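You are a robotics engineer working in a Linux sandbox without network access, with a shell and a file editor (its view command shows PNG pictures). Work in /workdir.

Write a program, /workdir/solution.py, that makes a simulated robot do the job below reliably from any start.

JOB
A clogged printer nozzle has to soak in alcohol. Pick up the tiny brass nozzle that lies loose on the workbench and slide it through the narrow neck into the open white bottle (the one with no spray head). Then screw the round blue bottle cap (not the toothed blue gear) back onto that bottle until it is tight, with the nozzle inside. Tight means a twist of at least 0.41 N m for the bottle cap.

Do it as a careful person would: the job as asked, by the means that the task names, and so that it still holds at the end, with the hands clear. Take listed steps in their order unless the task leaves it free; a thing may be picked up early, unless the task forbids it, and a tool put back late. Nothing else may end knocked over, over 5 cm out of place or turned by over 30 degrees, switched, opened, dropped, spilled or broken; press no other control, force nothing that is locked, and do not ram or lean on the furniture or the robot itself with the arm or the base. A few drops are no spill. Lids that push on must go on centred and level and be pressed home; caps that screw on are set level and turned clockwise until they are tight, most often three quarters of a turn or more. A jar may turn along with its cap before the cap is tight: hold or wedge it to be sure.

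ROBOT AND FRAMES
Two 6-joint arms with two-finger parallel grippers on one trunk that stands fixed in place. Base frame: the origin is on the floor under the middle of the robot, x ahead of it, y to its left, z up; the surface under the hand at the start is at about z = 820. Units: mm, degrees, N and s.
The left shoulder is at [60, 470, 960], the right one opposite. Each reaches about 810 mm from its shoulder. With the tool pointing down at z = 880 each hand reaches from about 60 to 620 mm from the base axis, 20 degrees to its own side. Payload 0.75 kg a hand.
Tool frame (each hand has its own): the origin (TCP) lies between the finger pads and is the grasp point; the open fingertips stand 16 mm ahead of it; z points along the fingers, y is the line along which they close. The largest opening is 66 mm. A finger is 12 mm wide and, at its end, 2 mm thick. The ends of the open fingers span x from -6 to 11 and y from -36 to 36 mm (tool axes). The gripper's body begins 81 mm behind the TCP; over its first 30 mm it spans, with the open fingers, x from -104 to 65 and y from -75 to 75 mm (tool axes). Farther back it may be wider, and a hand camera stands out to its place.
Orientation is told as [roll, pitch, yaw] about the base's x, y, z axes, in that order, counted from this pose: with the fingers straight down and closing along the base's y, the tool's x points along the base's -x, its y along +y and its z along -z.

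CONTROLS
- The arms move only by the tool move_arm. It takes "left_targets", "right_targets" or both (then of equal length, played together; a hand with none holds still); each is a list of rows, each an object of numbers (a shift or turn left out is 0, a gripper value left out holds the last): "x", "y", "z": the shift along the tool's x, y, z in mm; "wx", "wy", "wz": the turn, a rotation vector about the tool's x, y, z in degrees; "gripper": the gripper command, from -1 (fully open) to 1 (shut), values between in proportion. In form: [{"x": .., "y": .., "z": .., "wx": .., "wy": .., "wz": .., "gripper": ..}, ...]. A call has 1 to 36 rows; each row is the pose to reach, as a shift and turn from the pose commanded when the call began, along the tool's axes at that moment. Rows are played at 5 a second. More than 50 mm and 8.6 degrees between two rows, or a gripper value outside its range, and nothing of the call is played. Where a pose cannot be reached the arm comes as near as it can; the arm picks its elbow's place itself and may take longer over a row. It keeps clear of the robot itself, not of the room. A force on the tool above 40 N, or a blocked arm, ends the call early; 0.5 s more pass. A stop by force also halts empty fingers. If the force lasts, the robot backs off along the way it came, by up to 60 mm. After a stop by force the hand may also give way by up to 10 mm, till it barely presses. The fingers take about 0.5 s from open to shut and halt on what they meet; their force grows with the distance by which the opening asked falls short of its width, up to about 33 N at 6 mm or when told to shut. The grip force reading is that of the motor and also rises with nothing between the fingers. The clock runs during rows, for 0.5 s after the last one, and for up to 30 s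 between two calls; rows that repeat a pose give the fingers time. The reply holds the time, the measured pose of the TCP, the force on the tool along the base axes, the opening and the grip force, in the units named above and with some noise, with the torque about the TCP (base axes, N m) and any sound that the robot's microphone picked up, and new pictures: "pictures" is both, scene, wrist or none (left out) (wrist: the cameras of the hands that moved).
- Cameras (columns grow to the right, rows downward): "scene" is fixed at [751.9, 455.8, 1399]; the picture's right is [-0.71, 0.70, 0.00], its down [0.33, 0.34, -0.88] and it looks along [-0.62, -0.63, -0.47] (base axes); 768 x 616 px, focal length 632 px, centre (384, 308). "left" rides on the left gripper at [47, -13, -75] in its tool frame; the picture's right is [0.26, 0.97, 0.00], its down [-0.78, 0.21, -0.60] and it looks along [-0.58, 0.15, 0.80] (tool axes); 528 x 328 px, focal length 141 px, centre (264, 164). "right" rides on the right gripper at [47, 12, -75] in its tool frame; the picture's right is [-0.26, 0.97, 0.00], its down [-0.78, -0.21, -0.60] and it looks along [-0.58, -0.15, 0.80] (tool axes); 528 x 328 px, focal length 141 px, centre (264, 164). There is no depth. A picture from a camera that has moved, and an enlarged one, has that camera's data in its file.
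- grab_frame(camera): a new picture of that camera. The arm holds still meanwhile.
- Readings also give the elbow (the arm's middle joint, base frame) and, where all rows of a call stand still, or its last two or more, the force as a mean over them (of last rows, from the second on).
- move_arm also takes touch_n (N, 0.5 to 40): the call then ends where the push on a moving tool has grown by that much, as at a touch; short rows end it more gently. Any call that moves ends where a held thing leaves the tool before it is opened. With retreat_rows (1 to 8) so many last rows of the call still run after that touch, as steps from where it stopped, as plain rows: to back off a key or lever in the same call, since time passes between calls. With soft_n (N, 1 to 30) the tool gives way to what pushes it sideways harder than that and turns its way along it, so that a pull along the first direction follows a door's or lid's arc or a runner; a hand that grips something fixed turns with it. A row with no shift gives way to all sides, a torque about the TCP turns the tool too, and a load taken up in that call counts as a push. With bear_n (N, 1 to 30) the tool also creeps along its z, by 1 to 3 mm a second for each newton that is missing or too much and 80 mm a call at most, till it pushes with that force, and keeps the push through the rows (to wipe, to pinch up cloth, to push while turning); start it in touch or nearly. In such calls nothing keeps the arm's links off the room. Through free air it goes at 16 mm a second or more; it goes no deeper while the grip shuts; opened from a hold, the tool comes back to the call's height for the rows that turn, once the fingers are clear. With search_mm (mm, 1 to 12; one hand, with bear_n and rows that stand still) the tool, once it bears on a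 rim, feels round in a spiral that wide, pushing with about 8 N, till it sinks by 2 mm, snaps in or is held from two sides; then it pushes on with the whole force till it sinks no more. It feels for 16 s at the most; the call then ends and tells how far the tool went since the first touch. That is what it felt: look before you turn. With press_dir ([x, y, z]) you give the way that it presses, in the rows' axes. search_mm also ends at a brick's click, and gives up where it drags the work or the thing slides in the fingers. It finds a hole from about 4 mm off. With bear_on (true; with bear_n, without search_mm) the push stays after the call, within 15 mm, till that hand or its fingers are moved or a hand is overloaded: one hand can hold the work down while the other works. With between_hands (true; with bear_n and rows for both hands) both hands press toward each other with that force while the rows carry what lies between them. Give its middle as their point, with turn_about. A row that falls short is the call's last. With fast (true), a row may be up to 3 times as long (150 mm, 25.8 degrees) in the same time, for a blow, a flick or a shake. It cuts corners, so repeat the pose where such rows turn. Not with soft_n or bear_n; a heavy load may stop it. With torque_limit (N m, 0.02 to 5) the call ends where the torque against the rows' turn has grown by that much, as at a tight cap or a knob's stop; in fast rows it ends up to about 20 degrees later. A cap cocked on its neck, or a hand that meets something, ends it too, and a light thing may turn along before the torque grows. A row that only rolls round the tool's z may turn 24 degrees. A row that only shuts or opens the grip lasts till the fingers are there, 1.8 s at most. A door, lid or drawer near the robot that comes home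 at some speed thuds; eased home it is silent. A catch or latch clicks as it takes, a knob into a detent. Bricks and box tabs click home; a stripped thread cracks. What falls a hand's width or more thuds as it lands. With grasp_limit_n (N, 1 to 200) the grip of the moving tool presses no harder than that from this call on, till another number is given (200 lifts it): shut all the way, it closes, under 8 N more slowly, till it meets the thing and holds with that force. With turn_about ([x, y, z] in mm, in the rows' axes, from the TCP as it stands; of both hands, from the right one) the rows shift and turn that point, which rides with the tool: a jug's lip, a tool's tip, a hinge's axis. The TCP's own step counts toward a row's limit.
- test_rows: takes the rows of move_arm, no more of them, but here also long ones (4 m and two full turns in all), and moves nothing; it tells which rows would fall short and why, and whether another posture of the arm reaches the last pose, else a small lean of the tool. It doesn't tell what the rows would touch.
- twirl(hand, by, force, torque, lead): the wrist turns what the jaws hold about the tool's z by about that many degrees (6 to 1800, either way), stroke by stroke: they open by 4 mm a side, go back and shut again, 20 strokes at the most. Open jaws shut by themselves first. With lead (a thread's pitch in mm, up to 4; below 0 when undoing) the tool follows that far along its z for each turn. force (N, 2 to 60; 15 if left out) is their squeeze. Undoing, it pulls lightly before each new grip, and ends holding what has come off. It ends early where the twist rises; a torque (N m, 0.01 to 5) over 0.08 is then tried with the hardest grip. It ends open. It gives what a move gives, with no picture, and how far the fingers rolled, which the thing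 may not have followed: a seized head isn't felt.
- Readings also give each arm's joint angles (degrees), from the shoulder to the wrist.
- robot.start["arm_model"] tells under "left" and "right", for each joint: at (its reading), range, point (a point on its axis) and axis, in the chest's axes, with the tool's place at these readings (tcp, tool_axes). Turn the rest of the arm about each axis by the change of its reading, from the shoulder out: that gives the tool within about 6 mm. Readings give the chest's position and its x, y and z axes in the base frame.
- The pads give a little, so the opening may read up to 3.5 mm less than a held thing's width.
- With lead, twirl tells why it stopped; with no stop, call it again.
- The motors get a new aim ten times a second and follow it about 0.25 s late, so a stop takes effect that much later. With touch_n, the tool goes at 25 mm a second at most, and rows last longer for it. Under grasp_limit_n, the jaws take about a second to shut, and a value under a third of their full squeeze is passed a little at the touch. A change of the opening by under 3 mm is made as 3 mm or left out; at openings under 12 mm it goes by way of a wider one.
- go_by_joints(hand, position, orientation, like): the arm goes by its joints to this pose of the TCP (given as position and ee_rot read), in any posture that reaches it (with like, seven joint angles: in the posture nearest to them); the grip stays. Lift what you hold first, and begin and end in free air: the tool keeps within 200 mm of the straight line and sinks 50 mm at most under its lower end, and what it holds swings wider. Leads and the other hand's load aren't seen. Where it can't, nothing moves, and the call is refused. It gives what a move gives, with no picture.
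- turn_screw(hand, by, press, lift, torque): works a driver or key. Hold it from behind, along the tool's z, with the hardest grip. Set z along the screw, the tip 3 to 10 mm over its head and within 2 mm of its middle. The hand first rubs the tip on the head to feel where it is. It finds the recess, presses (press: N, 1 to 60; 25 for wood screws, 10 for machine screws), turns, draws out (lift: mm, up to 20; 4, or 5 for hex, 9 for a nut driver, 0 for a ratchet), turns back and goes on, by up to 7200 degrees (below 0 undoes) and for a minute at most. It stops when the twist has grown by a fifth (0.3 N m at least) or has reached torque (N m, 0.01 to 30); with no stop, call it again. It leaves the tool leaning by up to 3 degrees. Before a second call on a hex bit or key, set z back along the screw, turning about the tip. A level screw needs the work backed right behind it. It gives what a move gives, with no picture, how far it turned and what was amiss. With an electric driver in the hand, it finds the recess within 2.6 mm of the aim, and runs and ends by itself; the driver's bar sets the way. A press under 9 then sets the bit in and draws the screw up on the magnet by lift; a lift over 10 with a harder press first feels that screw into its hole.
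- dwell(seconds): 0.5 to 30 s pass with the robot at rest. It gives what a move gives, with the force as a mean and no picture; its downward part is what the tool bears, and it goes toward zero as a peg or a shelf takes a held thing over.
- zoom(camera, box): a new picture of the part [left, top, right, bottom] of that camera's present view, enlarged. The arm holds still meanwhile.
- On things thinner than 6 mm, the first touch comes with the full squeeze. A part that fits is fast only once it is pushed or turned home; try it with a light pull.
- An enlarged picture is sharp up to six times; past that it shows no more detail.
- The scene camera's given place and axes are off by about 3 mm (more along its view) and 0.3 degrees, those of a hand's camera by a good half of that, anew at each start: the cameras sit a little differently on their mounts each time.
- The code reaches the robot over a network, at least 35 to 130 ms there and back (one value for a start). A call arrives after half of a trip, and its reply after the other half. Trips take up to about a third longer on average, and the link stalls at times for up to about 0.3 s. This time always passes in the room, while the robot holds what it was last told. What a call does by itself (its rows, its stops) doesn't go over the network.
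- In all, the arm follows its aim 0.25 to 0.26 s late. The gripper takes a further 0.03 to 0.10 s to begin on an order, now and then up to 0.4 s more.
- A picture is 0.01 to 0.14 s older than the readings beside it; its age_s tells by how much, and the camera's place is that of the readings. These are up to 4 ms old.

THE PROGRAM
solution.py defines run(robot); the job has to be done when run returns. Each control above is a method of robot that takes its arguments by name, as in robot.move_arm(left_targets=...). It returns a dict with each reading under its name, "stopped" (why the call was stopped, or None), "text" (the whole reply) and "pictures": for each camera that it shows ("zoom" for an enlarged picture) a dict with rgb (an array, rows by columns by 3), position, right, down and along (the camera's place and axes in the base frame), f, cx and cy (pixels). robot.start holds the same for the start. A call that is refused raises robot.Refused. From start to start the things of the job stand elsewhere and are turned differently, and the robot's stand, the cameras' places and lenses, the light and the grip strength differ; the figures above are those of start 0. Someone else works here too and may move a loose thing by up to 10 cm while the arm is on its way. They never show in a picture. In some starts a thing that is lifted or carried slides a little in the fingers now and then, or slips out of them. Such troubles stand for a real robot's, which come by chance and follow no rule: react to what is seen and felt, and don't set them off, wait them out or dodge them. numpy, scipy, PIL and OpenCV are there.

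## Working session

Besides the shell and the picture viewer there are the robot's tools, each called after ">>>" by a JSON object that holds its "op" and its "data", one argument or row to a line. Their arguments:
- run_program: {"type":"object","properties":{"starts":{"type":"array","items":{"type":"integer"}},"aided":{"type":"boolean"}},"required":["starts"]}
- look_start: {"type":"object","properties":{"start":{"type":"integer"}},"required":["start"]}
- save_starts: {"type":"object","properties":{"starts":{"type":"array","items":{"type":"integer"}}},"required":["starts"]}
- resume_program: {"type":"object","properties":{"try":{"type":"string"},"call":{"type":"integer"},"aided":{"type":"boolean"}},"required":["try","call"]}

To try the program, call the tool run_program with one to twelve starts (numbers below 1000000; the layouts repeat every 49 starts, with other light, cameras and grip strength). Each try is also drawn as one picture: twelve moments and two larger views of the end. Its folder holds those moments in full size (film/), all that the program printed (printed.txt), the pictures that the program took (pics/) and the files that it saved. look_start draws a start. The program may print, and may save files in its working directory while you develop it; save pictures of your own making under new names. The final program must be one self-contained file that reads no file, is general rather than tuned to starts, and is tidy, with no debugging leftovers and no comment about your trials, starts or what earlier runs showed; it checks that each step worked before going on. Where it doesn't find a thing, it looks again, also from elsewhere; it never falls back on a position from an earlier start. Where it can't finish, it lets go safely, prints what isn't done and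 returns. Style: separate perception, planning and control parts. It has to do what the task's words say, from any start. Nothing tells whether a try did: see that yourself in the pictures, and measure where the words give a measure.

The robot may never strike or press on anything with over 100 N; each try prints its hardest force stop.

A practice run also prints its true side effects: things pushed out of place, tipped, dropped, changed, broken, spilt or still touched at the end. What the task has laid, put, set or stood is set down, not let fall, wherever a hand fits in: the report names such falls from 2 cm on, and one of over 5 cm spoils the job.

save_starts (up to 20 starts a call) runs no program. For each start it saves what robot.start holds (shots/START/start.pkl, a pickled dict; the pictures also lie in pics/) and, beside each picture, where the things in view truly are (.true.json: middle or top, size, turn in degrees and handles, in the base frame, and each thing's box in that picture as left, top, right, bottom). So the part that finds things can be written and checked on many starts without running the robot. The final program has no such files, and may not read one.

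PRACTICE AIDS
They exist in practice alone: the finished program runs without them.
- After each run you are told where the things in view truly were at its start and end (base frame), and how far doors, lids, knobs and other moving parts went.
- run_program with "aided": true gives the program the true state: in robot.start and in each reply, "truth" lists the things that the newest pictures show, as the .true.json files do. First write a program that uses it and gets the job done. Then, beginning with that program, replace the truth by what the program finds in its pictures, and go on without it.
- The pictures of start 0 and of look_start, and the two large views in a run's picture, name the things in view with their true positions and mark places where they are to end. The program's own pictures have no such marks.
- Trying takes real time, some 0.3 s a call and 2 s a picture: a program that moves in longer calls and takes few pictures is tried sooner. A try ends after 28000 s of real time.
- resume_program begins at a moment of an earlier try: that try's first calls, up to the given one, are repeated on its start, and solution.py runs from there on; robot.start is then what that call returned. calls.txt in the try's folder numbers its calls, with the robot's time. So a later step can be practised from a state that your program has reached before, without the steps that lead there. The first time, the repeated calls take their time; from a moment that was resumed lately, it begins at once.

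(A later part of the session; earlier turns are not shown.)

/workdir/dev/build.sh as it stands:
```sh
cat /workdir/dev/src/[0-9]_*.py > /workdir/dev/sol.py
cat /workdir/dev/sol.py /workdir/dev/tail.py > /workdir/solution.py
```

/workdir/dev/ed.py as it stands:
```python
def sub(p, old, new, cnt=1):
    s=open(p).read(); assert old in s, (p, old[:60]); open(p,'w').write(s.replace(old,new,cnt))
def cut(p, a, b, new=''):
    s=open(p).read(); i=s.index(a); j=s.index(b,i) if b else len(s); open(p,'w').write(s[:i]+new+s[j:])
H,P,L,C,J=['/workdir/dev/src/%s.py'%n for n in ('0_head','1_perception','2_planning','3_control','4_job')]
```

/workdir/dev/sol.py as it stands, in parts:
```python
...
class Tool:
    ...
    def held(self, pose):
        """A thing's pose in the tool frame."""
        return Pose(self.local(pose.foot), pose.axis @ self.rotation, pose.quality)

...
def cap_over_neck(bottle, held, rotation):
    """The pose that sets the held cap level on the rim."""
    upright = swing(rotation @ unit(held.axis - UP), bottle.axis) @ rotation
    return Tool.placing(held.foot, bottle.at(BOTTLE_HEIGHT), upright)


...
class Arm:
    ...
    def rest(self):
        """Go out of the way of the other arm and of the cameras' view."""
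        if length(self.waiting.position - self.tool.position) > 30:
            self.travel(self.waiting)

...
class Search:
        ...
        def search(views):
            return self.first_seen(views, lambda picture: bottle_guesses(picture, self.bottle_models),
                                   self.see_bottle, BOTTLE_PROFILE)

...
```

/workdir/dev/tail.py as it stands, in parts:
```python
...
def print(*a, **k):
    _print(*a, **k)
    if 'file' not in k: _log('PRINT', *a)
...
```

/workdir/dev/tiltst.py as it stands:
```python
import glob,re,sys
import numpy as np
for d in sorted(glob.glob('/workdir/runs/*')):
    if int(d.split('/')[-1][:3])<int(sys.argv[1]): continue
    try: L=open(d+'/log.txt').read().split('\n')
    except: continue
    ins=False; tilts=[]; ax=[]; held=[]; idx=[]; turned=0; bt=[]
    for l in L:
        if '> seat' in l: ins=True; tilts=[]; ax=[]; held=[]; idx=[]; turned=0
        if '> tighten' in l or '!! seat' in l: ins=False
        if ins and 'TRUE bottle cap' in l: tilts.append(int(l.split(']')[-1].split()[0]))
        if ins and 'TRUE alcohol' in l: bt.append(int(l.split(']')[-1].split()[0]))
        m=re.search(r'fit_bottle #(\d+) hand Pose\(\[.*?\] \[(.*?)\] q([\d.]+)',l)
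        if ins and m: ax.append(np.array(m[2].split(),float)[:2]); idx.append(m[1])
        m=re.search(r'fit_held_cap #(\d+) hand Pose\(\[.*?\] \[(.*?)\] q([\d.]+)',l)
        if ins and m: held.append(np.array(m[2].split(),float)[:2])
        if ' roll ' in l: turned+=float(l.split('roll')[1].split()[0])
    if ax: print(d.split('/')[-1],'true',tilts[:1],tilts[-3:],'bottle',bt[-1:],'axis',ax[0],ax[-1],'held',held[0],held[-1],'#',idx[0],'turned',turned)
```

>>> {"op": "run_program", "data": {
  "starts": [117,119,126,127,128,129,130,131,132,147,148,149],
  "aided": true
}}

```text
start 117: the program ran to its end; ended at 339 s after 284 calls; force stops 0; side effects: none; picture: runs/038_start117/film.png
truly, at the start (base frame, mm): brass nozzle middle [387.0, 159.0, 830.0], turned 5.0 degrees; alcohol bottle middle [527.0, -26.0, 909.0], turned -72.0 degrees; test cube middle [369.0, 220.0, 830.0], turned -90.0 degrees; bottle cap middle [460.0, -120.0, 828.0], turned -90.0 degrees
truly, at the end (base frame, mm): alcohol bottle middle [527.0, -24.0, 909.0], turned -70.0 degrees; test cube middle [369.0, 220.0, 830.0], turned -90.0 degrees; lamp head middle [644.0, -610.0, 977.0], turned to -0.0 degrees (shut 0.0, open 60.0); bottle cap middle [527.0, -24.0, 994.0], turned -152.0 degrees; caliper slider middle [639.0, 481.0, 830.0], slid to -0.0 (shut 0.0, open 130.0); printed panel middle [675.0, 375.0, 830.0], turned -97.0 degrees
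truly, parts that move: lamp head turns from 0 (shut) to 60 (open) degrees: -0 at the start, -0 to -0 on the way, -0 at the end; spray bottle trigger turns from 0 (shut) to 20 (open) degrees: -0 at the start, -0 to -0 on the way, -0 at the end; caliper slider slides from 0 (shut) to 130 (open) mm: -0 at the start, -0 to -0 on the way, -0 at the end
The nozzle is in the bottle, and the cap is on tight.

start 119: the program ran to its end; ended at 248 s after 202 calls; force stops 0; side effects: none; picture: runs/038_start119/film.png
truly, at the start (base frame, mm): brass nozzle middle [290.0, 273.0, 830.0], turned 81.0 degrees; alcohol bottle middle [500.0, -20.0, 909.0], turned -154.0 degrees; lamp head middle [544.0, -610.0, 977.0], turned to -0.0 degrees (shut 0.0, open 60.0); spray bottle trigger middle [593.0, 50.0, 1000.0], turned to -0.0 degrees (shut 0.0, open 20.0); test cube middle [380.0, 277.0, 830.0], turned -90.0 degrees; lamp neck middle [549.0, -730.0, 986.0], turned to -0.1 degrees (shut 0.0, open 50.0)
truly, at the end (base frame, mm): alcohol bottle middle [500.0, -22.0, 909.0], turned -150.0 degrees; test cube middle [380.0, 277.0, 830.0], turned -90.0 degrees; lamp head middle [544.0, -610.0, 977.0], turned to -0.0 degrees (shut 0.0, open 60.0); printed panel middle [575.0, 375.0, 830.0], turned -97.0 degrees; sanding block middle [560.0, 245.0, 835.0], turned 22.0 degrees; lamp plug middle [658.0, -375.0, 867.0], turned -90.0 degrees; digital caliper middle [604.0, 474.0, 823.0], turned 0.0 degrees; bottle cap middle [500.0, -22.0, 994.0], turned -160.0 degrees; printer plug middle [658.0, -260.0, 867.0], turned -90.0 degrees; lamp neck middle [549.0, -730.0, 986.0], turned to -0.1 degrees (shut 0.0, open 50.0); spray bottle trigger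 middle [593.0, 50.0, 1000.0], turned to -0.0 degrees (shut 0.0, open 20.0)
truly, parts that move: lamp head turns from 0 (shut) to 60 (open) degrees: -0 at the start, -0 to -0 on the way, -0 at the end; spray bottle trigger turns from 0 (shut) to 20 (open) degrees: -0 at the start, -0 to -0 on the way, -0 at the end; lamp neck turns from 0 (shut) to 50 (open) degrees: -0.1 at the start, -0.1 to -0.1 on the way, -0.1 at the end; caliper slider slides from 0 (shut) to 130 (open) mm: -0 at the start, -0 to -0 on the way, -0 at the end
The nozzle is in the bottle, and the cap is on tight.

start 126: the program ran to its end; ended at 277 s after 218 calls; force stops 0; side effects: none; picture: runs/038_start126/film.png
truly, at the start (base frame, mm): brass nozzle middle [399.0, 105.0, 830.0], turned 9.0 degrees; alcohol bottle middle [392.0, 34.0, 909.0], turned -9.0 degrees; lamp head middle [544.0, -660.0, 977.0], turned to -0.0 degrees (shut 0.0, open 60.0); caliper slider middle [539.0, 431.0, 830.0], slid to -0.0 (shut 0.0, open 130.0); lamp neck middle [549.0, -780.0, 986.0], turned to -0.1 degrees (shut 0.0, open 50.0); digital caliper middle [604.0, 424.0, 823.0], turned 0.0 degrees; bottle cap middle [360.0, -170.0, 828.0], turned -90.0 degrees; printed panel middle [575.0, 325.0, 830.0], turned -97.0 degrees
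truly, at the end (base frame, mm): alcohol bottle middle [391.0, 35.0, 909.0], turned -13.0 degrees; caliper slider middle [539.0, 431.0, 830.0], slid to -0.0 (shut 0.0, open 130.0); bottle cap middle [391.0, 35.0, 994.0], turned -95.0 degrees; lamp head middle [544.0, -660.0, 977.0], turned to -0.0 degrees (shut 0.0, open 60.0); test cube middle [449.0, 170.0, 830.0], turned -90.0 degrees; filament curl middle [530.0, 510.0, 827.0], turned 150.0 degrees; printed panel middle [575.0, 325.0, 830.0], turned -97.0 degrees; digital caliper middle [604.0, 424.0, 823.0], turned 0.0 degrees; lamp plug middle [658.0, -425.0, 867.0], turned -90.0 degrees; printer plug middle [658.0, -310.0, 867.0], turned -90.0 degrees; dryer plug middle [658.0, -195.0, 867.0], turned -90.0 degrees; paint brush middle [600.0, 580.0, 828.0], turned -14.0 degrees
truly, parts that move: lamp head turns from 0 (shut) to 60 (open) degrees: -0 at the start, -0 to -0 on the way, -0 at the end; caliper slider slides from 0 (shut) to 130 (open) mm: -0 at the start, -0 to -0 on the way, -0 at the end; lamp neck turns from 0 (shut) to 50 (open) degrees: -0.1 at the start, -0.1 to -0.1 on the way, -0.1 at the end; spray bottle trigger turns from 0 (shut) to 20 (open) degrees: -0 at the start, -0 to -0 on the way, -0 at the end
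The nozzle is in the bottle, and the cap is on tight.

start 127: the program ran to its end; ended at 298 s after 231 calls; force stops 0; side effects: none; picture: runs/038_start127/film.png
truly, at the start (base frame, mm): brass nozzle middle [482.0, 172.0, 830.0], turned 50.0 degrees; alcohol bottle middle [341.0, -42.0, 909.0], turned -111.0 degrees; bottle cap middle [360.0, -120.0, 828.0], turned -90.0 degrees; spray bottle trigger middle [593.0, 50.0, 1000.0], turned to -0.0 degrees (shut 0.0, open 20.0); test cube middle [380.0, 262.0, 830.0], turned -90.0 degrees
truly, at the end (base frame, mm): alcohol bottle middle [341.0, -42.0, 909.0], turned -111.0 degrees; test cube middle [380.0, 262.0, 830.0], turned -90.0 degrees; lamp head middle [544.0, -610.0, 977.0], turned to -0.0 degrees (shut 0.0, open 60.0); bottle cap middle [341.0, -42.0, 994.0], turned 180.0 degrees; caliper slider middle [539.0, 481.0, 830.0], slid to -0.0 (shut 0.0, open 130.0); printed panel middle [575.0, 375.0, 830.0], turned -97.0 degrees; sanding block middle [560.0, 245.0, 835.0], turned 22.0 degrees; filament curl middle [530.0, 560.0, 827.0], turned 150.0 degrees; lamp plug middle [658.0, -375.0, 867.0], turned -90.0 degrees; digital caliper middle [604.0, 473.0, 823.0], turned 0.0 degrees; printer plug middle [658.0, -260.0, 867.0], turned -90.0 degrees; lamp neck middle [549.0, -730.0, 986.0], turned to -0.1 degrees (shut 0.0, open 50.0); filament curl middle [645.0, 300.0, 827.0], turned -90.0 degrees
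truly, parts that move: spray bottle trigger turns from 0 (shut) to 20 (open) degrees: -0 at the start, -0 to -0 on the way, -0 at the end; lamp head turns from 0 (shut) to 60 (open) degrees: -0 at the start, -0 to -0 on the way, -0 at the end; lamp neck turns from 0 (shut) to 50 (open) degrees: -0.1 at the start, -0.1 to -0.1 on the way, -0.1 at the end; caliper slider slides from 0 (shut) to 130 (open) mm: -0 at the start, -0 to -0 on the way, -0 at the end
The nozzle is in the bottle, and the cap is on tight.

start 128: the program ran to its end; ended at 264 s after 224 calls; force stops 0; side effects: none; picture: runs/038_start128/film.png
truly, at the start (base frame, mm): brass nozzle middle [421.0, 266.0, 830.0], turned -92.0 degrees; alcohol bottle middle [473.0, 154.0, 909.0], turned 77.0 degrees; lamp head middle [544.0, -560.0, 977.0], turned to -0.0 degrees (shut 0.0, open 60.0); spray bottle trigger middle [593.0, 100.0, 1000.0], turned to -0.0 degrees (shut 0.0, open 20.0); lamp neck middle [549.0, -680.0, 986.0], turned to -0.1 degrees (shut 0.0, open 50.0); test cube middle [380.0, 366.0, 830.0], turned -90.0 degrees; alcohol spray bottle middle [600.0, 70.0, 932.0], turned -76.0 degrees; bottle cap middle [360.0, -70.0, 828.0], turned -90.0 degrees; sanding block middle [560.0, 295.0, 835.0], turned 22.0 degrees
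truly, at the end (base frame, mm): alcohol bottle middle [472.0, 153.0, 909.0], turned 72.0 degrees; lamp head middle [544.0, -560.0, 977.0], turned to -0.0 degrees (shut 0.0, open 60.0); bottle cap middle [472.0, 153.0, 994.0], turned -152.0 degrees; test cube middle [380.0, 366.0, 830.0], turned -90.0 degrees; lamp neck middle [549.0, -680.0, 986.0], turned to -0.1 degrees (shut 0.0, open 50.0); lamp plug middle [658.0, -325.0, 867.0], turned -90.0 degrees; printer plug middle [658.0, -210.0, 867.0], turned -90.0 degrees
truly, parts that move: lamp head turns from 0 (shut) to 60 (open) degrees: -0 at the start, -0 to -0 on the way, -0 at the end; spray bottle trigger turns from 0 (shut) to 20 (open) degrees: -0 at the start, -0 to -0 on the way, -0 at the end; lamp neck turns from 0 (shut) to 50 (open) degrees: -0.1 at the start, -0.1 to -0.1 on the way, -0.1 at the end
The nozzle is in the bottle, and the cap is on tight.

start 129: the program ran to its end; ended at 304 s after 237 calls; force stops 0; side effects: none; picture: runs/038_start129/film.png
truly, at the start (base frame, mm): brass nozzle middle [395.0, 24.0, 830.0], turned 50.0 degrees; alcohol bottle middle [311.0, -87.0, 909.0], turned -153.0 degrees; bottle cap middle [360.0, -170.0, 828.0], turned -90.0 degrees; filament curl middle [530.0, 510.0, 827.0], turned 150.0 degrees; caliper slider middle [539.0, 431.0, 830.0], slid to -0.0 (shut 0.0, open 130.0); alcohol spray bottle middle [600.0, -30.0, 932.0], turned -76.0 degrees; digital caliper middle [604.0, 423.0, 823.0], turned 0.0 degrees; printed panel middle [575.0, 325.0, 830.0], turned -97.0 degrees
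truly, at the end (base frame, mm): alcohol bottle middle [318.0, -84.0, 909.0], turned -153.0 degrees; bottle cap middle [318.0, -84.0, 994.0], turned 178.0 degrees; lamp head middle [544.0, -660.0, 977.0], turned to -0.0 degrees (shut 0.0, open 60.0); test cube middle [380.0, 118.0, 830.0], turned -90.0 degrees; lamp plug middle [658.0, -425.0, 867.0], turned -90.0 degrees; printer plug middle [658.0, -310.0, 867.0], turned -90.0 degrees; dryer plug middle [658.0, -195.0, 867.0], turned -90.0 degrees
truly, parts that move: caliper slider slides from 0 (shut) to 130 (open) mm: -0 at the start, -0 to -0 on the way, -0 at the end; lamp head turns from 0 (shut) to 60 (open) degrees: -0 at the start, -0 to -0 on the way, -0 at the end; spray bottle trigger turns from 0 (shut) to 20 (open) degrees: -0 at the start, -0 to -0 on the way, -0 at the end
The nozzle is in the bottle, and the cap is on tight.

start 130: the program ran to its end; ended at 272 s after 219 calls; force stops 0; side effects: none; picture: runs/038_start130/film.png
truly, at the start (base frame, mm): brass nozzle middle [463.0, 238.0, 830.0], turned -4.0 degrees; alcohol bottle middle [354.0, 5.0, 909.0], turned 24.0 degrees; lamp head middle [544.0, -560.0, 977.0], turned to -0.0 degrees (shut 0.0, open 60.0); lamp neck middle [549.0, -680.0, 986.0], turned to -0.1 degrees (shut 0.0, open 50.0); spray bottle trigger middle [593.0, 100.0, 1000.0], turned to -0.0 degrees (shut 0.0, open 20.0); test cube middle [434.0, 270.0, 830.0], turned -90.0 degrees; bottle cap middle [360.0, -70.0, 828.0], turned -90.0 degrees
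truly, at the end (base frame, mm): alcohol bottle middle [355.0, 3.0, 909.0], turned 24.0 degrees; lamp head middle [544.0, -560.0, 977.0], turned to -0.0 degrees (shut 0.0, open 60.0); test cube middle [434.0, 270.0, 830.0], turned -90.0 degrees; sanding block middle [560.0, 295.0, 835.0], turned 22.0 degrees; printed panel middle [575.0, 425.0, 830.0], turned -97.0 degrees; caliper slider middle [539.0, 531.0, 830.0], slid to -0.0 (shut 0.0, open 130.0); lamp neck middle [549.0, -680.0, 986.0], turned to -0.1 degrees (shut 0.0, open 50.0); spray bottle trigger middle [593.0, 100.0, 1000.0], turned to -0.0 degrees (shut 0.0, open 20.0); bottle cap middle [355.0, 3.0, 994.0], turned 174.0 degrees; lamp plug middle [658.0, -325.0, 867.0], turned -90.0 degrees; digital caliper middle [604.0, 524.0, 823.0], turned 0.0 degrees; filament curl middle [530.0, 610.0, 827.0], turned 150.0 degrees; sponge middle [585.0, 185.0, 836.0]; printer plug middle [658.0, -210.0, 867.0], turned -90.0 degrees
truly, parts that move: lamp head turns from 0 (shut) to 60 (open) degrees: -0 at the start, -0 to -0 on the way, -0 at the end; lamp neck turns from 0 (shut) to 50 (open) degrees: -0.1 at the start, -0.1 to -0.1 on the way, -0.1 at the end; spray bottle trigger turns from 0 (shut) to 20 (open) degrees: -0 at the start, -0 to -0 on the way, -0 at the end; caliper slider slides from 0 (shut) to 130 (open) mm: -0 at the start, -0 to -0 on the way, -0 at the end
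The nozzle is in the bottle, and the cap is on tight.

start 131: the program ran to its end; ended at 311 s after 247 calls; force stops 0; side effects: none; picture: runs/038_start131/film.png
truly, at the start (base frame, mm): brass nozzle middle [581.0, 232.0, 830.0], turned -9.0 degrees; alcohol bottle middle [434.0, 89.0, 909.0], turned 4.0 degrees; lamp head middle [644.0, -510.0, 977.0], turned to -0.0 degrees (shut 0.0, open 60.0); test cube middle [444.0, 320.0, 830.0], turned -90.0 degrees; lamp neck middle [649.0, -630.0, 986.0], turned to -0.1 degrees (shut 0.0, open 50.0); spray bottle trigger middle [693.0, 150.0, 1000.0], turned to -0.0 degrees (shut 0.0, open 20.0); bottle cap middle [460.0, -20.0, 828.0], turned -90.0 degrees
truly, at the end (base frame, mm): alcohol bottle middle [436.0, 89.0, 909.0], turned 1.0 degrees; test cube middle [444.0, 320.0, 830.0], turned -90.0 degrees; bottle cap middle [436.0, 89.0, 994.0], turned 40.0 degrees; lamp head middle [644.0, -510.0, 977.0], turned to -0.0 degrees (shut 0.0, open 60.0); lamp neck middle [649.0, -630.0, 986.0], turned to -0.1 degrees (shut 0.0, open 50.0); sanding block middle [660.0, 345.0, 835.0], turned 22.0 degrees; spray bottle trigger middle [693.0, 150.0, 1000.0], turned to -0.0 degrees (shut 0.0, open 20.0)
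truly, parts that move: lamp head turns from 0 (shut) to 60 (open) degrees: -0 at the start, -0 to -0 on the way, -0 at the end; lamp neck turns from 0 (shut) to 50 (open) degrees: -0.1 at the start, -0.1 to -0.1 on the way, -0.1 at the end; spray bottle trigger turns from 0 (shut) to 20 (open) degrees: -0 at the start, -0 to -0 on the way, -0 at the end
The nozzle is in the bottle, and the cap is on tight.

start 132: the program ran to its end; ended at 348 s after 280 calls; force stops 0; side effects: none; picture: runs/038_start132/film.png
truly, at the start (base frame, mm): brass nozzle middle [414.0, 139.0, 830.0], turned -21.0 degrees; alcohol bottle middle [379.0, -46.0, 909.0], turned -63.0 degrees; bottle cap middle [460.0, -120.0, 828.0], turned -90.0 degrees; test cube middle [430.0, 220.0, 830.0], turned -90.0 degrees
truly, at the end (base frame, mm): alcohol bottle middle [378.0, -44.0, 909.0], turned -71.0 degrees; test cube middle [430.0, 220.0, 830.0], turned -90.0 degrees; bottle cap middle [378.0, -44.0, 994.0], turned 165.0 degrees; lamp head middle [644.0, -610.0, 977.0], turned to -0.0 degrees (shut 0.0, open 60.0); caliper slider middle [639.0, 481.0, 830.0], slid to -0.0 (shut 0.0, open 130.0); printed panel middle [675.0, 375.0, 830.0], turned -97.0 degrees
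truly, parts that move: lamp head turns from 0 (shut) to 60 (open) degrees: -0 at the start, -0 to -0 on the way, -0 at the end; spray bottle trigger turns from 0 (shut) to 20 (open) degrees: -0 at the start, -0 to -0 on the way, -0 at the end; caliper slider slides from 0 (shut) to 130 (open) mm: -0 at the start, -0 to -0 on the way, -0 at the end
The nozzle is in the bottle, and the cap is on tight.

start 147: the program ran to its end; ended at 267 s after 221 calls; force stops 0; side effects: none; picture: runs/038_start147/film.png
truly, at the start (base frame, mm): brass nozzle middle [375.0, 156.0, 830.0], turned 105.0 degrees; alcohol bottle middle [284.0, 102.0, 909.0], turned -74.0 degrees; lamp head middle [544.0, -560.0, 977.0], turned to -0.0 degrees (shut 0.0, open 60.0); test cube middle [319.0, 270.0, 830.0], turned -90.0 degrees; lamp neck middle [549.0, -680.0, 986.0], turned to -0.1 degrees (shut 0.0, open 50.0); spray bottle trigger middle [593.0, 100.0, 1000.0], turned to -0.0 degrees (shut 0.0, open 20.0); alcohol spray bottle middle [600.0, 70.0, 932.0], turned -76.0 degrees
truly, at the end (base frame, mm): alcohol bottle middle [285.0, 101.0, 909.0], turned -70.0 degrees; bottle cap middle [285.0, 101.0, 994.0], turned -171.0 degrees; lamp head middle [544.0, -560.0, 977.0], turned to -0.0 degrees (shut 0.0, open 60.0); test cube middle [319.0, 270.0, 830.0], turned -90.0 degrees; sanding block middle [560.0, 295.0, 835.0], turned 22.0 degrees; printed panel middle [575.0, 425.0, 830.0], turned -97.0 degrees; caliper slider middle [539.0, 531.0, 830.0], slid to -0.0 (shut 0.0, open 130.0); lamp neck middle [549.0, -680.0, 986.0], turned to -0.1 degrees (shut 0.0, open 50.0); spray bottle trigger middle [593.0, 100.0, 1000.0], turned to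 -0.0 degrees (shut 0.0, open 20.0); lamp plug middle [658.0, -325.0, 867.0], turned -90.0 degrees; digital caliper middle [604.0, 524.0, 823.0], turned 0.0 degrees; filament curl middle [530.0, 610.0, 827.0], turned 150.0 degrees; sponge middle [585.0, 185.0, 836.0]; printer plug middle [658.0, -210.0, 867.0], turned -90.0 degrees
truly, parts that move: lamp head turns from 0 (shut) to 60 (open) degrees: -0 at the start, -0 to -0 on the way, -0 at the end; lamp neck turns from 0 (shut) to 50 (open) degrees: -0.1 at the start, -0.1 to -0.1 on the way, -0.1 at the end; spray bottle trigger turns from 0 (shut) to 20 (open) degrees: -0 at the start, -0 to -0 on the way, -0 at the end; caliper slider slides from 0 (shut) to 130 (open) mm: -0 at the start, -0 to -0 on the way, -0 at the end
The nozzle is in the bottle, and the cap is on tight.

start 148: the program ran to its end; ended at 252 s after 209 calls; force stops 0; side effects: none; picture: runs/038_start148/film.png
truly, at the start (base frame, mm): brass nozzle middle [326.0, 66.0, 830.0], turned -168.0 degrees; alcohol bottle middle [447.0, 88.0, 909.0], turned 137.0 degrees; test cube middle [430.0, 183.0, 830.0], turned -90.0 degrees; bottle cap middle [410.0, -270.0, 828.0], turned -90.0 degrees; spray bottle trigger middle [643.0, -100.0, 1000.0], turned to -0.0 degrees (shut 0.0, open 20.0)
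truly, at the end (base frame, mm): alcohol bottle middle [452.0, 88.0, 909.0], turned 136.0 degrees; bottle cap middle [452.0, 88.0, 994.0], turned -158.0 degrees; test cube middle [430.0, 183.0, 830.0], turned -90.0 degrees; spray bottle trigger middle [643.0, -100.0, 1000.0], turned to -0.0 degrees (shut 0.0, open 20.0); printer plug middle [708.0, -410.0, 867.0], turned -90.0 degrees; dryer plug middle [708.0, -295.0, 867.0], turned -90.0 degrees
truly, parts that move: spray bottle trigger turns from 0 (shut) to 20 (open) degrees: -0 at the start, -0 to -0 on the way, -0 at the end; caliper slider slides from 0 (shut) to 130 (open) mm: -0 at the start, -0 to -0 on the way, -0 at the end
The nozzle is in the bottle, and the cap is on tight.

start 149: the program ran to its end; ended at 288 s after 230 calls; force stops 0; side effects: none; picture: runs/038_start149/film.png
truly, at the start (base frame, mm): brass nozzle middle [447.0, 340.0, 830.0], turned 85.0 degrees; alcohol bottle middle [304.0, 39.0, 909.0], turned 53.0 degrees; lamp head middle [544.0, -610.0, 977.0], turned to -0.0 degrees (shut 0.0, open 60.0); spray bottle trigger middle [593.0, 50.0, 1000.0], turned to -0.0 degrees (shut 0.0, open 20.0); lamp neck middle [549.0, -730.0, 986.0], turned to -0.1 degrees (shut 0.0, open 50.0); test cube middle [380.0, 341.0, 830.0], turned -90.0 degrees
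truly, at the end (base frame, mm): alcohol bottle middle [301.0, 36.0, 909.0], turned 44.0 degrees; test cube middle [380.0, 341.0, 830.0], turned -90.0 degrees; lamp head middle [544.0, -610.0, 977.0], turned to -0.0 degrees (shut 0.0, open 60.0); bottle cap middle [301.0, 36.0, 994.0], turned -174.0 degrees; caliper slider middle [539.0, 481.0, 830.0], slid to -0.0 (shut 0.0, open 130.0); printed panel middle [575.0, 375.0, 830.0], turned -97.0 degrees; sanding block middle [560.0, 245.0, 835.0], turned 22.0 degrees; filament curl middle [530.0, 560.0, 827.0], turned 150.0 degrees; digital caliper middle [604.0, 474.0, 823.0], turned 0.0 degrees; lamp plug middle [658.0, -375.0, 867.0], turned -90.0 degrees; printer plug middle [658.0, -260.0, 867.0], turned -90.0 degrees; spray bottle trigger middle [593.0, 50.0, 1000.0], turned to -0.0 degrees (shut 0.0, open 20.0); filament curl middle [645.0, 300.0, 827.0], turned -90.0 degrees; lamp neck middle [549.0, -730.0, 986.0], turned to -0.1 degrees (shut 0.0, open 50.0)
truly, parts that move: lamp head turns from 0 (shut) to 60 (open) degrees: -0 at the start, -0 to -0 on the way, -0 at the end; spray bottle trigger turns from 0 (shut) to 20 (open) degrees: -0 at the start, -0 to -0 on the way, -0 at the end; lamp neck turns from 0 (shut) to 50 (open) degrees: -0.1 at the start, -0.1 to -0.1 on the way, -0.1 at the end; caliper slider slides from 0 (shut) to 130 (open) mm: -0 at the start, -0 to -0 on the way, -0 at the end
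The nozzle is in the bottle, and the cap is on tight.
```

```bash
cd /workdir/dev; python tiltst.py 35 | cut -c1-140; cat st.py | head -40; python st.py 38
```

```text
035_start114 true [9] [1, 0, 1] bottle [0] axis [ 4.3 -6.1] [ 4.  -6.7] held [-3.3 -0.6] [-1.9 -1.4] # 60 turned 280.0
035_start115 true [5] [1, 1, 0] bottle [1] axis [ 3.8 -3. ] [ 3.5 -3.4] held [-0.6 -0.2] [-1.5 -0.3] # 56 turned 265.0
035_start116 true [1] [1, 1, 1] bottle [0] axis [0.6 1.9] [0.6 1.6] held [-1.9 -1.5] [-2.  -1.6] # 56 turned 265.0
035_start118 true [4] [1, 1, 0] bottle [0] axis [3.3 1.8] [3.4 1.4] held [-1.4 -0.2] [-1.3 -0.4] # 50 turned 270.0
035_start119 true [3] [1, 1, 0] bottle [0] axis [ 1.  -1.9] [ 1.1 -1.9] held [-1.2 -0. ] [-1.6 -0.3] # 62 turned 260.0
035_start120 true [10] [8, 8, 8] bottle [1] axis [ 1.1 -0.8] [ 1.8 -0.4] held [-14.9   0. ] [-14.7  -1. ] # 49 turned 275.0
035_start121 true [4] [7, 7, 7] bottle [] axis [0.2 3.5] [0.6 3.6] held [-12.9   3.1] [-12.9   2.8] # 42 turned 280.0
035_start122 true [3] [1, 1, 0] bottle [0] axis [ 3.9 -0.3] [ 3.9 -0.5] held [-0.4 -0.1] [-0.8  0.2] # 65 turned 265.0
035_start123 true [1] [1, 1, 0] bottle [0] axis [ 0.8 -0.3] [ 0.8 -0.5] held [-1.1  0.4] [-1.4 -0.5] # 51 turned 260.0
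035_start124 true [3] [1, 1, 0] bottle [0] axis [ 2.4 -1.2] [ 2.3 -1.6] held [-1.5 -0.2] [-2.1 -0.5] # 48 turned 265.0
035_start125 true [4] [1, 1, 1] bottle [0] axis [-2.7  2.5] [-2.6  2.1] held [-1.2 -1.2] [-1.5 -1.1] # 56 turned 260.0
037_start117 true [2] [1, 1, 0] bottle [0] axis [-0.5 -1.4] [-0.6 -1.5] held [-1.2  0.3] [-2.1  0.2] # 92 turned 265.0
038_start117 true [2] [1, 1, 0] bottle [0] axis [-0.5 -1.2] [-0.4 -1.2] held [-1.5  0. ] [-2.  -0.1] # 71 turned 265.0
038_start119 true [3] [1, 1, 0] bottle [] axis [ 1.  -1.6] [ 1.  -1.7] held [-1.   0.1] [-1.6 -0.3] # 49 turned 260.0
038_start126 true [1] [1, 1, 0] bottle [0] axis [-0.3 -0.5] [-0.2 -0.4] held [-0.8 -0.6] [-2.4 -1. ] # 56 turned 270.0
038_start127 true [1] [1, 1, 1] bottle [0] axis [ 1.3 -0. ] [ 1.3 -0.5] held [-0.9 -1.1] [-1.5 -1.3] # 61 turned 265.0
038_start128 true [2] [1, 2, 0] bottle [] axis [-1.7 -0. ] [-1.5 -0.2] held [-1.  -0.4] [-2.6 -1. ] # 57 turned 265.0
038_start129 true [1] [1, 1, 1] bottle [0] axis [-0.5  0.1] [-0.3  0.1] held [-0.8 -0.6] [-1.8 -0.9] # 57 turned 265.0
038_start130 true [1] [1, 1, 0] bottle [0] axis [-0.5 -0.7] [-0.3 -0.8] held [-0.5 -0.8] [-1.6 -1.4] # 60 turned 265.0
038_start131 true [8] [7, 7, 7] bottle [0] axis [ 1.5 -1.6] [ 1.8 -1.3] held [-13.1  -0.5] [-13.   -0.6] # 57 turned 260.0
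038_start132 true [2] [1, 1, 0] bottle [0] axis [-1.9 -0.1] [-1.7  0. ] held [-1.7  0.1] [-2.4  0.1] # 67 turned 265.0
038_start147 true [7] [1, 2, 1] bottle [0] axis [-5.5  2.8] [-5.7  2.4] held [ 0.1 -0.7] [-0.6 -0.7] # 52 turned 260.0
038_start148 true [0] [1, 1, 1] bottle [] axis [0.2 0.9] [0.4 0.5] held [-1.7 -0. ] [-2.4 -0.7] # 51 turned 265.0
038_start149 true [2] [1, 1, 1] bottle [0] axis [-0.4  1.6] [-0.5  1.6] held [-0.8 -0.3] [-1.5 -0.6] # 52 turned 260.0
from dbg import *
import re,collections
runs=sorted(d for d in glob.glob('/workdir/runs/0*') if int(d.split('/')[-1][:3])>=int(sys.argv[1]) and glob.glob(d+'/fits.pkl'))
Q=collections.defaultdict(list)
for d in runs:
    stack={}; capped=False; turned=0; tw=[]; seats=0; t0=None
    for l in open(d+'/log.txt'):
        m=re.match(r'\[ *([\d.]+) c(\d+)\]( *)(.*)',l)
        if not m: continue
        depth,txt=len(m[3]),m[4]
        if txt.startswith('> '):
            stack={k:v for k,v in stack.items() if k<depth}; stack[depth]=txt.split()[1]
            if 'tighten' in txt: capped=True
        ctx=[v for k,v in sorted(stack.items()) if k<depth]
        if txt.startswith('= fit_'):
            w=txt.split(); q=re.search(r'q([\d.]+)',txt)
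            Q[(w[1],w[3],'capped' if capped else '',ctx[-1] if ctx else '')].append((float(q[1]) if q else 0,d.split('/')[-1][1:].replace('start',''),w[2]))
        if txt.startswith('roll'): w=txt.split(); turned+=float(w[1]); tw.append(float(w[5]))
    print(d.split('/')[-1],'turned',turned,tw[-4:],'run %.2f'%np.median(tw or [0]),re.findall(r'cap_depth #\d+ (\w+ [\w.]+)',open(d+'/log.txt').read()),'regrips',open(d+'/log.txt').read().count('> grip_on_neck'),'slid',open(d+'/log.txt').read().count('slid True'))
for k,v in sorted(Q.items()):
    q=np.array([x[0] for x in v]); ok=q[q>0]
    print(k,len(q),'none',(q==0).sum(),'q',np.percentile(ok,[0,10,50]).round(2) if len(ok) else '', [x[1]+x[2] for x in v if x[0]==0][:4] if 'find' not in k[3] else '')
038_start117 turned 265.0 [0.09, 0.09, 0.61, 0.8] run 0.08 [] regrips 0 slid 1
038_start119 turned 260.0 [0.08, 0.07, 0.08, 0.64] run 0.07 [] regrips 0 slid 0
038_start126 turned 270.0 [0.09, 0.59, 0.59, 0.69] run 0.09 [] regrips 0 slid 1
038_start127 turned 265.0 [0.05, 0.1, 0.57, 0.68] run 0.08 [] regrips 0 slid 0
038_start128 turned 265.0 [0.04, 0.06, 0.56, 0.72] run 0.08 [] regrips 0 slid 0
038_start129 turned 265.0 [0.08, 0.09, 0.56, 0.66] run 0.10 [] regrips 0 slid 0
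038_start130 turned 265.0 [0.09, 0.07, 0.07, 0.7] run 0.09 [] regrips 0 slid 0
038_start131 turned 260.0 [0.07, 0.08, 0.09, 0.66] run 0.08 [] regrips 1 slid 1
038_start132 turned 265.0 [0.09, 0.08, 0.6, 0.77] run 0.08 [] regrips 0 slid 3
038_start147 turned 260.0 [0.02, 0.09, 0.1, 0.63] run 0.09 [] regrips 0 slid 0
038_start148 turned 265.0 [0.05, 0.12, 0.6, 0.63] run 0.07 [] regrips 0 slid 0
038_start149 turned 260.0 [0.06, 0.12, 0.09, 0.63] run 0.08 [] regrips 0 slid 3
('fit_bottle', 'hand', '', 'carry') 105 none 1 q [0.67 0.74 0.79] ['38_149#42']
('fit_bottle', 'hand', '', 'find_cap') 2 none 1 q [0.84 0.84 0.84] 
('fit_bottle', 'hand', '', 'grip') 32 none 0 q [0.71 0.74 0.78] []
('fit_bottle', 'hand', '', 'seat') 108 none 0 q [0.83 0.86 0.9 ] []
('fit_bottle', 'hand', '', 'set_down') 20 none 0 q [0.7  0.73 0.82] []
('fit_bottle', 'hand', '', 'slide_into_bottle') 51 none 0 q [0.71 0.77 0.87] []
('fit_bottle', 'hand', '', 'take') 100 none 0 q [0.73 0.78 0.86] []
('fit_bottle', 'hand', 'capped', 'carry') 83 none 0 q [0.74 0.8  0.85] []
('fit_bottle', 'hand', 'capped', 'check_seat') 12 none 0 q [0.83 0.85 0.87] []
('fit_bottle', 'hand', 'capped', 'grip') 6 none 0 q [0.82 0.82 0.88] []
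('fit_bottle', 'hand', 'capped', 'grip_on_neck') 3 none 0 q [0.63 0.66 0.76] []
('fit_bottle', 'hand', 'capped', 'set_down') 18 none 0 q [0.78 0.81 0.86] []
('fit_bottle', 'scene', '', 'confirm_bottle') 54 none 0 q [0.57 0.87 0.9 ] []
('fit_bottle', 'scene', '', 'find_bottle') 30 none 0 q [0.88 0.89 0.91] 
('fit_cap', 'hand', '', 'approach') 12 none 0 q [0.85 0.99 1.  ] []
('fit_cap', 'hand', '', 'find_cap') 2 none 0 q [0.97 0.97 0.98] 
('fit_cap', 'hand', '', 'pick') 68 none 0 q [0.87 0.93 0.97] []
('fit_cap', 'scene', '', 'find_cap') 14 none 4 q [0.64 0.72 0.9 ] 
('fit_held_cap', 'hand', '', 'pick') 12 none 0 q [0.89 0.94 0.97] []
('fit_held_cap', 'hand', '', 'screw_cap_on') 12 none 0 q [0.89 0.93 0.94] []
('fit_held_cap', 'hand', '', 'seat') 108 none 0 q [0.75 0.82 0.89] []
('fit_held_nozzle', 'hand', '', 'pick') 12 none 0 q [0.45 0.52 0.71] []
('fit_held_nozzle', 'hand', '', 'slide_into_bottle') 24 none 1 q [0.42 0.51 0.66] ['38_148#12']
('fit_nozzle', 'hand', '', 'approach') 12 none 0 q [0.67 0.78 0.84] []
('fit_nozzle', 'hand', '', 'pick') 70 none 0 q [0.7  0.79 0.85] []
('fit_nozzle', 'hand', '', 'put_nozzle_in') 1 none 1 q  ['38_147#19']
('fit_nozzle', 'scene', '', 'find_nozzle') 12 none 0 q [0.8  0.82 0.88] 
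('fit_nozzle', 'scene', '', 'put_nozzle_in') 9 none 9 q  ['38_117#20', '38_126#32', '38_128#19', '38_128#20']
```

```bash
cd /workdir/runs; for d in 038_start131 035_start120 035_start121; do echo $d; n=$(grep -n "> tighten" $d/log.txt | head -1 | cut -d: -f1); sed -n "$((n-12)),$((n+34))p" $d/log.txt | grep "TRUE bottle cap\|CAP-NECK\|> \|roll" | cut -c1-130 | head -14; done
```

```text
038_start131
[177.3 c163]        CAP-NECK [-1.2  0.8  6.5] tilt [-6.1  1.5]
[180.2 c165]         TRUE bottle cap [396.0, -120.0, 1000.0] 7 -75.0
[180.2 c165]        CAP-NECK [-0.6  0.5 -6.2] tilt [-6.5  1.8]
[182.5 c167]         TRUE bottle cap [397.0, -120.0, 998.0] 7 -75.0
[182.5 c167]        CAP-NECK [ 0.   0.1 -8.6] tilt [-5.8  1.4]
[182.5 c167]    > tighten
[182.5 c167]      > grip_on_neck -150
[182.5 c167]        > release
[185.2 c169]            grip r 50.0 -> 49.8 force 0.1
[188.6 c171]          grip r 50.0 -> 49.8 force 0.0
[197.8 c177]           TRUE bottle cap [397.0, -121.0, 996.0] 0 -75.0
[206.1 c182]          grip r 0 -> 30.4 force 32.5
[209.5 c184]        roll 20.0 at -131 twist 0.11 Tool([ 393.2 -123.5 1009.4] z[  0.9   1.6 -57.3]) w 30.4 LM 0.08 
[211.4 c185]        roll 20.0 at -111 twist 0.11 Tool([ 392.5 -123.3 1009.4] z[  0.9   1.5 -57.3]) w 30.4 LM 0.11 
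035_start120
[158.8 c141]        CAP-NECK [-0.3  0.5  6.7] tilt [-7.2  1.9]
[162.0 c143]         TRUE bottle cap [364.0, -85.0, 1000.0] 8 7.0
[162.0 c143]        CAP-NECK [-0.8  0.8 -6.5] tilt [-6.9  1.4]
[164.3 c145]         TRUE bottle cap [366.0, -84.0, 998.0] 8 6.0
[164.3 c145]        CAP-NECK [ 0.1  0.4 -8.8] tilt [-6.1  0. ]
[164.3 c145]    > tighten
[164.3 c145]      > grip_on_neck -150
[164.3 c145]        > release
[167.7 c147]            grip r 50.0 -> 50.2 force 0.0
[170.9 c149]          grip r 50.0 -> 50.2 force 0.1
[179.9 c155]           TRUE bottle cap [365.0, -85.0, 997.0] 0 7.0
[190.6 c161]          grip r 0 -> 30.4 force 32.9
[194.0 c163]        roll 20.0 at -131 twist 0.11 Tool([ 361.5  -87.4 1008. ] z[  0.2   1.2 -57.3]) w 30.4 LM -0.01 
[196.0 c164]        roll 20.0 at -111 twist 0.10 Tool([ 361.1  -87.4 1008. ] z[  0.2   1.2 -57.3]) w 30.4 LM 0.02 
035_start121
[149.6 c133]        CAP-NECK [ 0.3 -0.4  5.1] tilt [-5.5  3.6]
[152.5 c135]         TRUE bottle cap [399.0, -136.0, 1003.0] 7 -31.0
[152.5 c135]        CAP-NECK [-0.1 -0.2 -4.6] tilt [-5.2  3.8]
[154.7 c137]         TRUE bottle cap [399.0, -136.0, 998.0] 7 -31.0
[154.7 c137]        CAP-NECK [ 0.5  0.1 -9.2] tilt [-5.4  2.9]
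[154.7 c137]    > tighten
[154.7 c137]      > grip_on_neck -150
[154.7 c137]        > release
[157.9 c139]            grip r 50.0 -> 50.5 force 0.0
[161.0 c141]          grip r 50.0 -> 50.5 force 0.1
[171.1 c147]           TRUE bottle cap [399.0, -137.0, 996.0] 0 -31.0
[185.6 c156]          grip r 0 -> 30.5 force 32.7
[188.9 c158]        roll 20.0 at -130 twist 0.09 Tool([ 402.1 -143.8 1008.3] z[  2.1  -3.6 -57.1]) w 30.5 LM 0.03 
[190.8 c159]        roll 20.0 at -110 twist 0.12 Tool([ 401.9 -143.9 1008.3] z[  2.1  -3.7 -57.1]) w 30.5 LM 0.04 
```

```bash
cd /workdir/dev && python - <<'E'
import glob,re,numpy as np
n=0
for d in sorted(glob.glob('/workdir/runs/03[3-8]*')):
    last={}; held=set(); n+=1; zs=[]
    for l in open(d+'/log.txt'):
        m=re.search(r'TRUE (.*?) \[(.*?)\] (\d+)',l)
        if m:
            p=np.array(eval(m[2])); k=m[1]
            if p[2]>{'brass nozzle':834,'bottle cap':832,'alcohol bottle':911}[k]: held.add(k)
            if k in last and k not in held and np.linalg.norm(p-last[k])>8: print(d[-12:],k,last[k],p,l[:14])
            last[k]=p
        m=re.search(r'fit_held_cap #\d+ hand Pose\(\[(.*?)\]',l)
        if m: zs.append(float(m[1].split()[2]))
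    if zs and np.ptp(zs)>2.5: print(d[-12:],'cap z in hand',zs)
print(n)
E
```

```text
50
```

```bash
cd /workdir/dev && python - <<'E'
from ed import *
sub(L,'''    """The pose that sets the held cap level on the rim."""
''','''    """The pose that sets the held cap on the rim. The hand takes out half of a lean seen in it, the neck the rest."""
''')
E
./build.sh; awk 'length>120' sol.py; cp -r src src_bak_038
```

```text
(no output)
```

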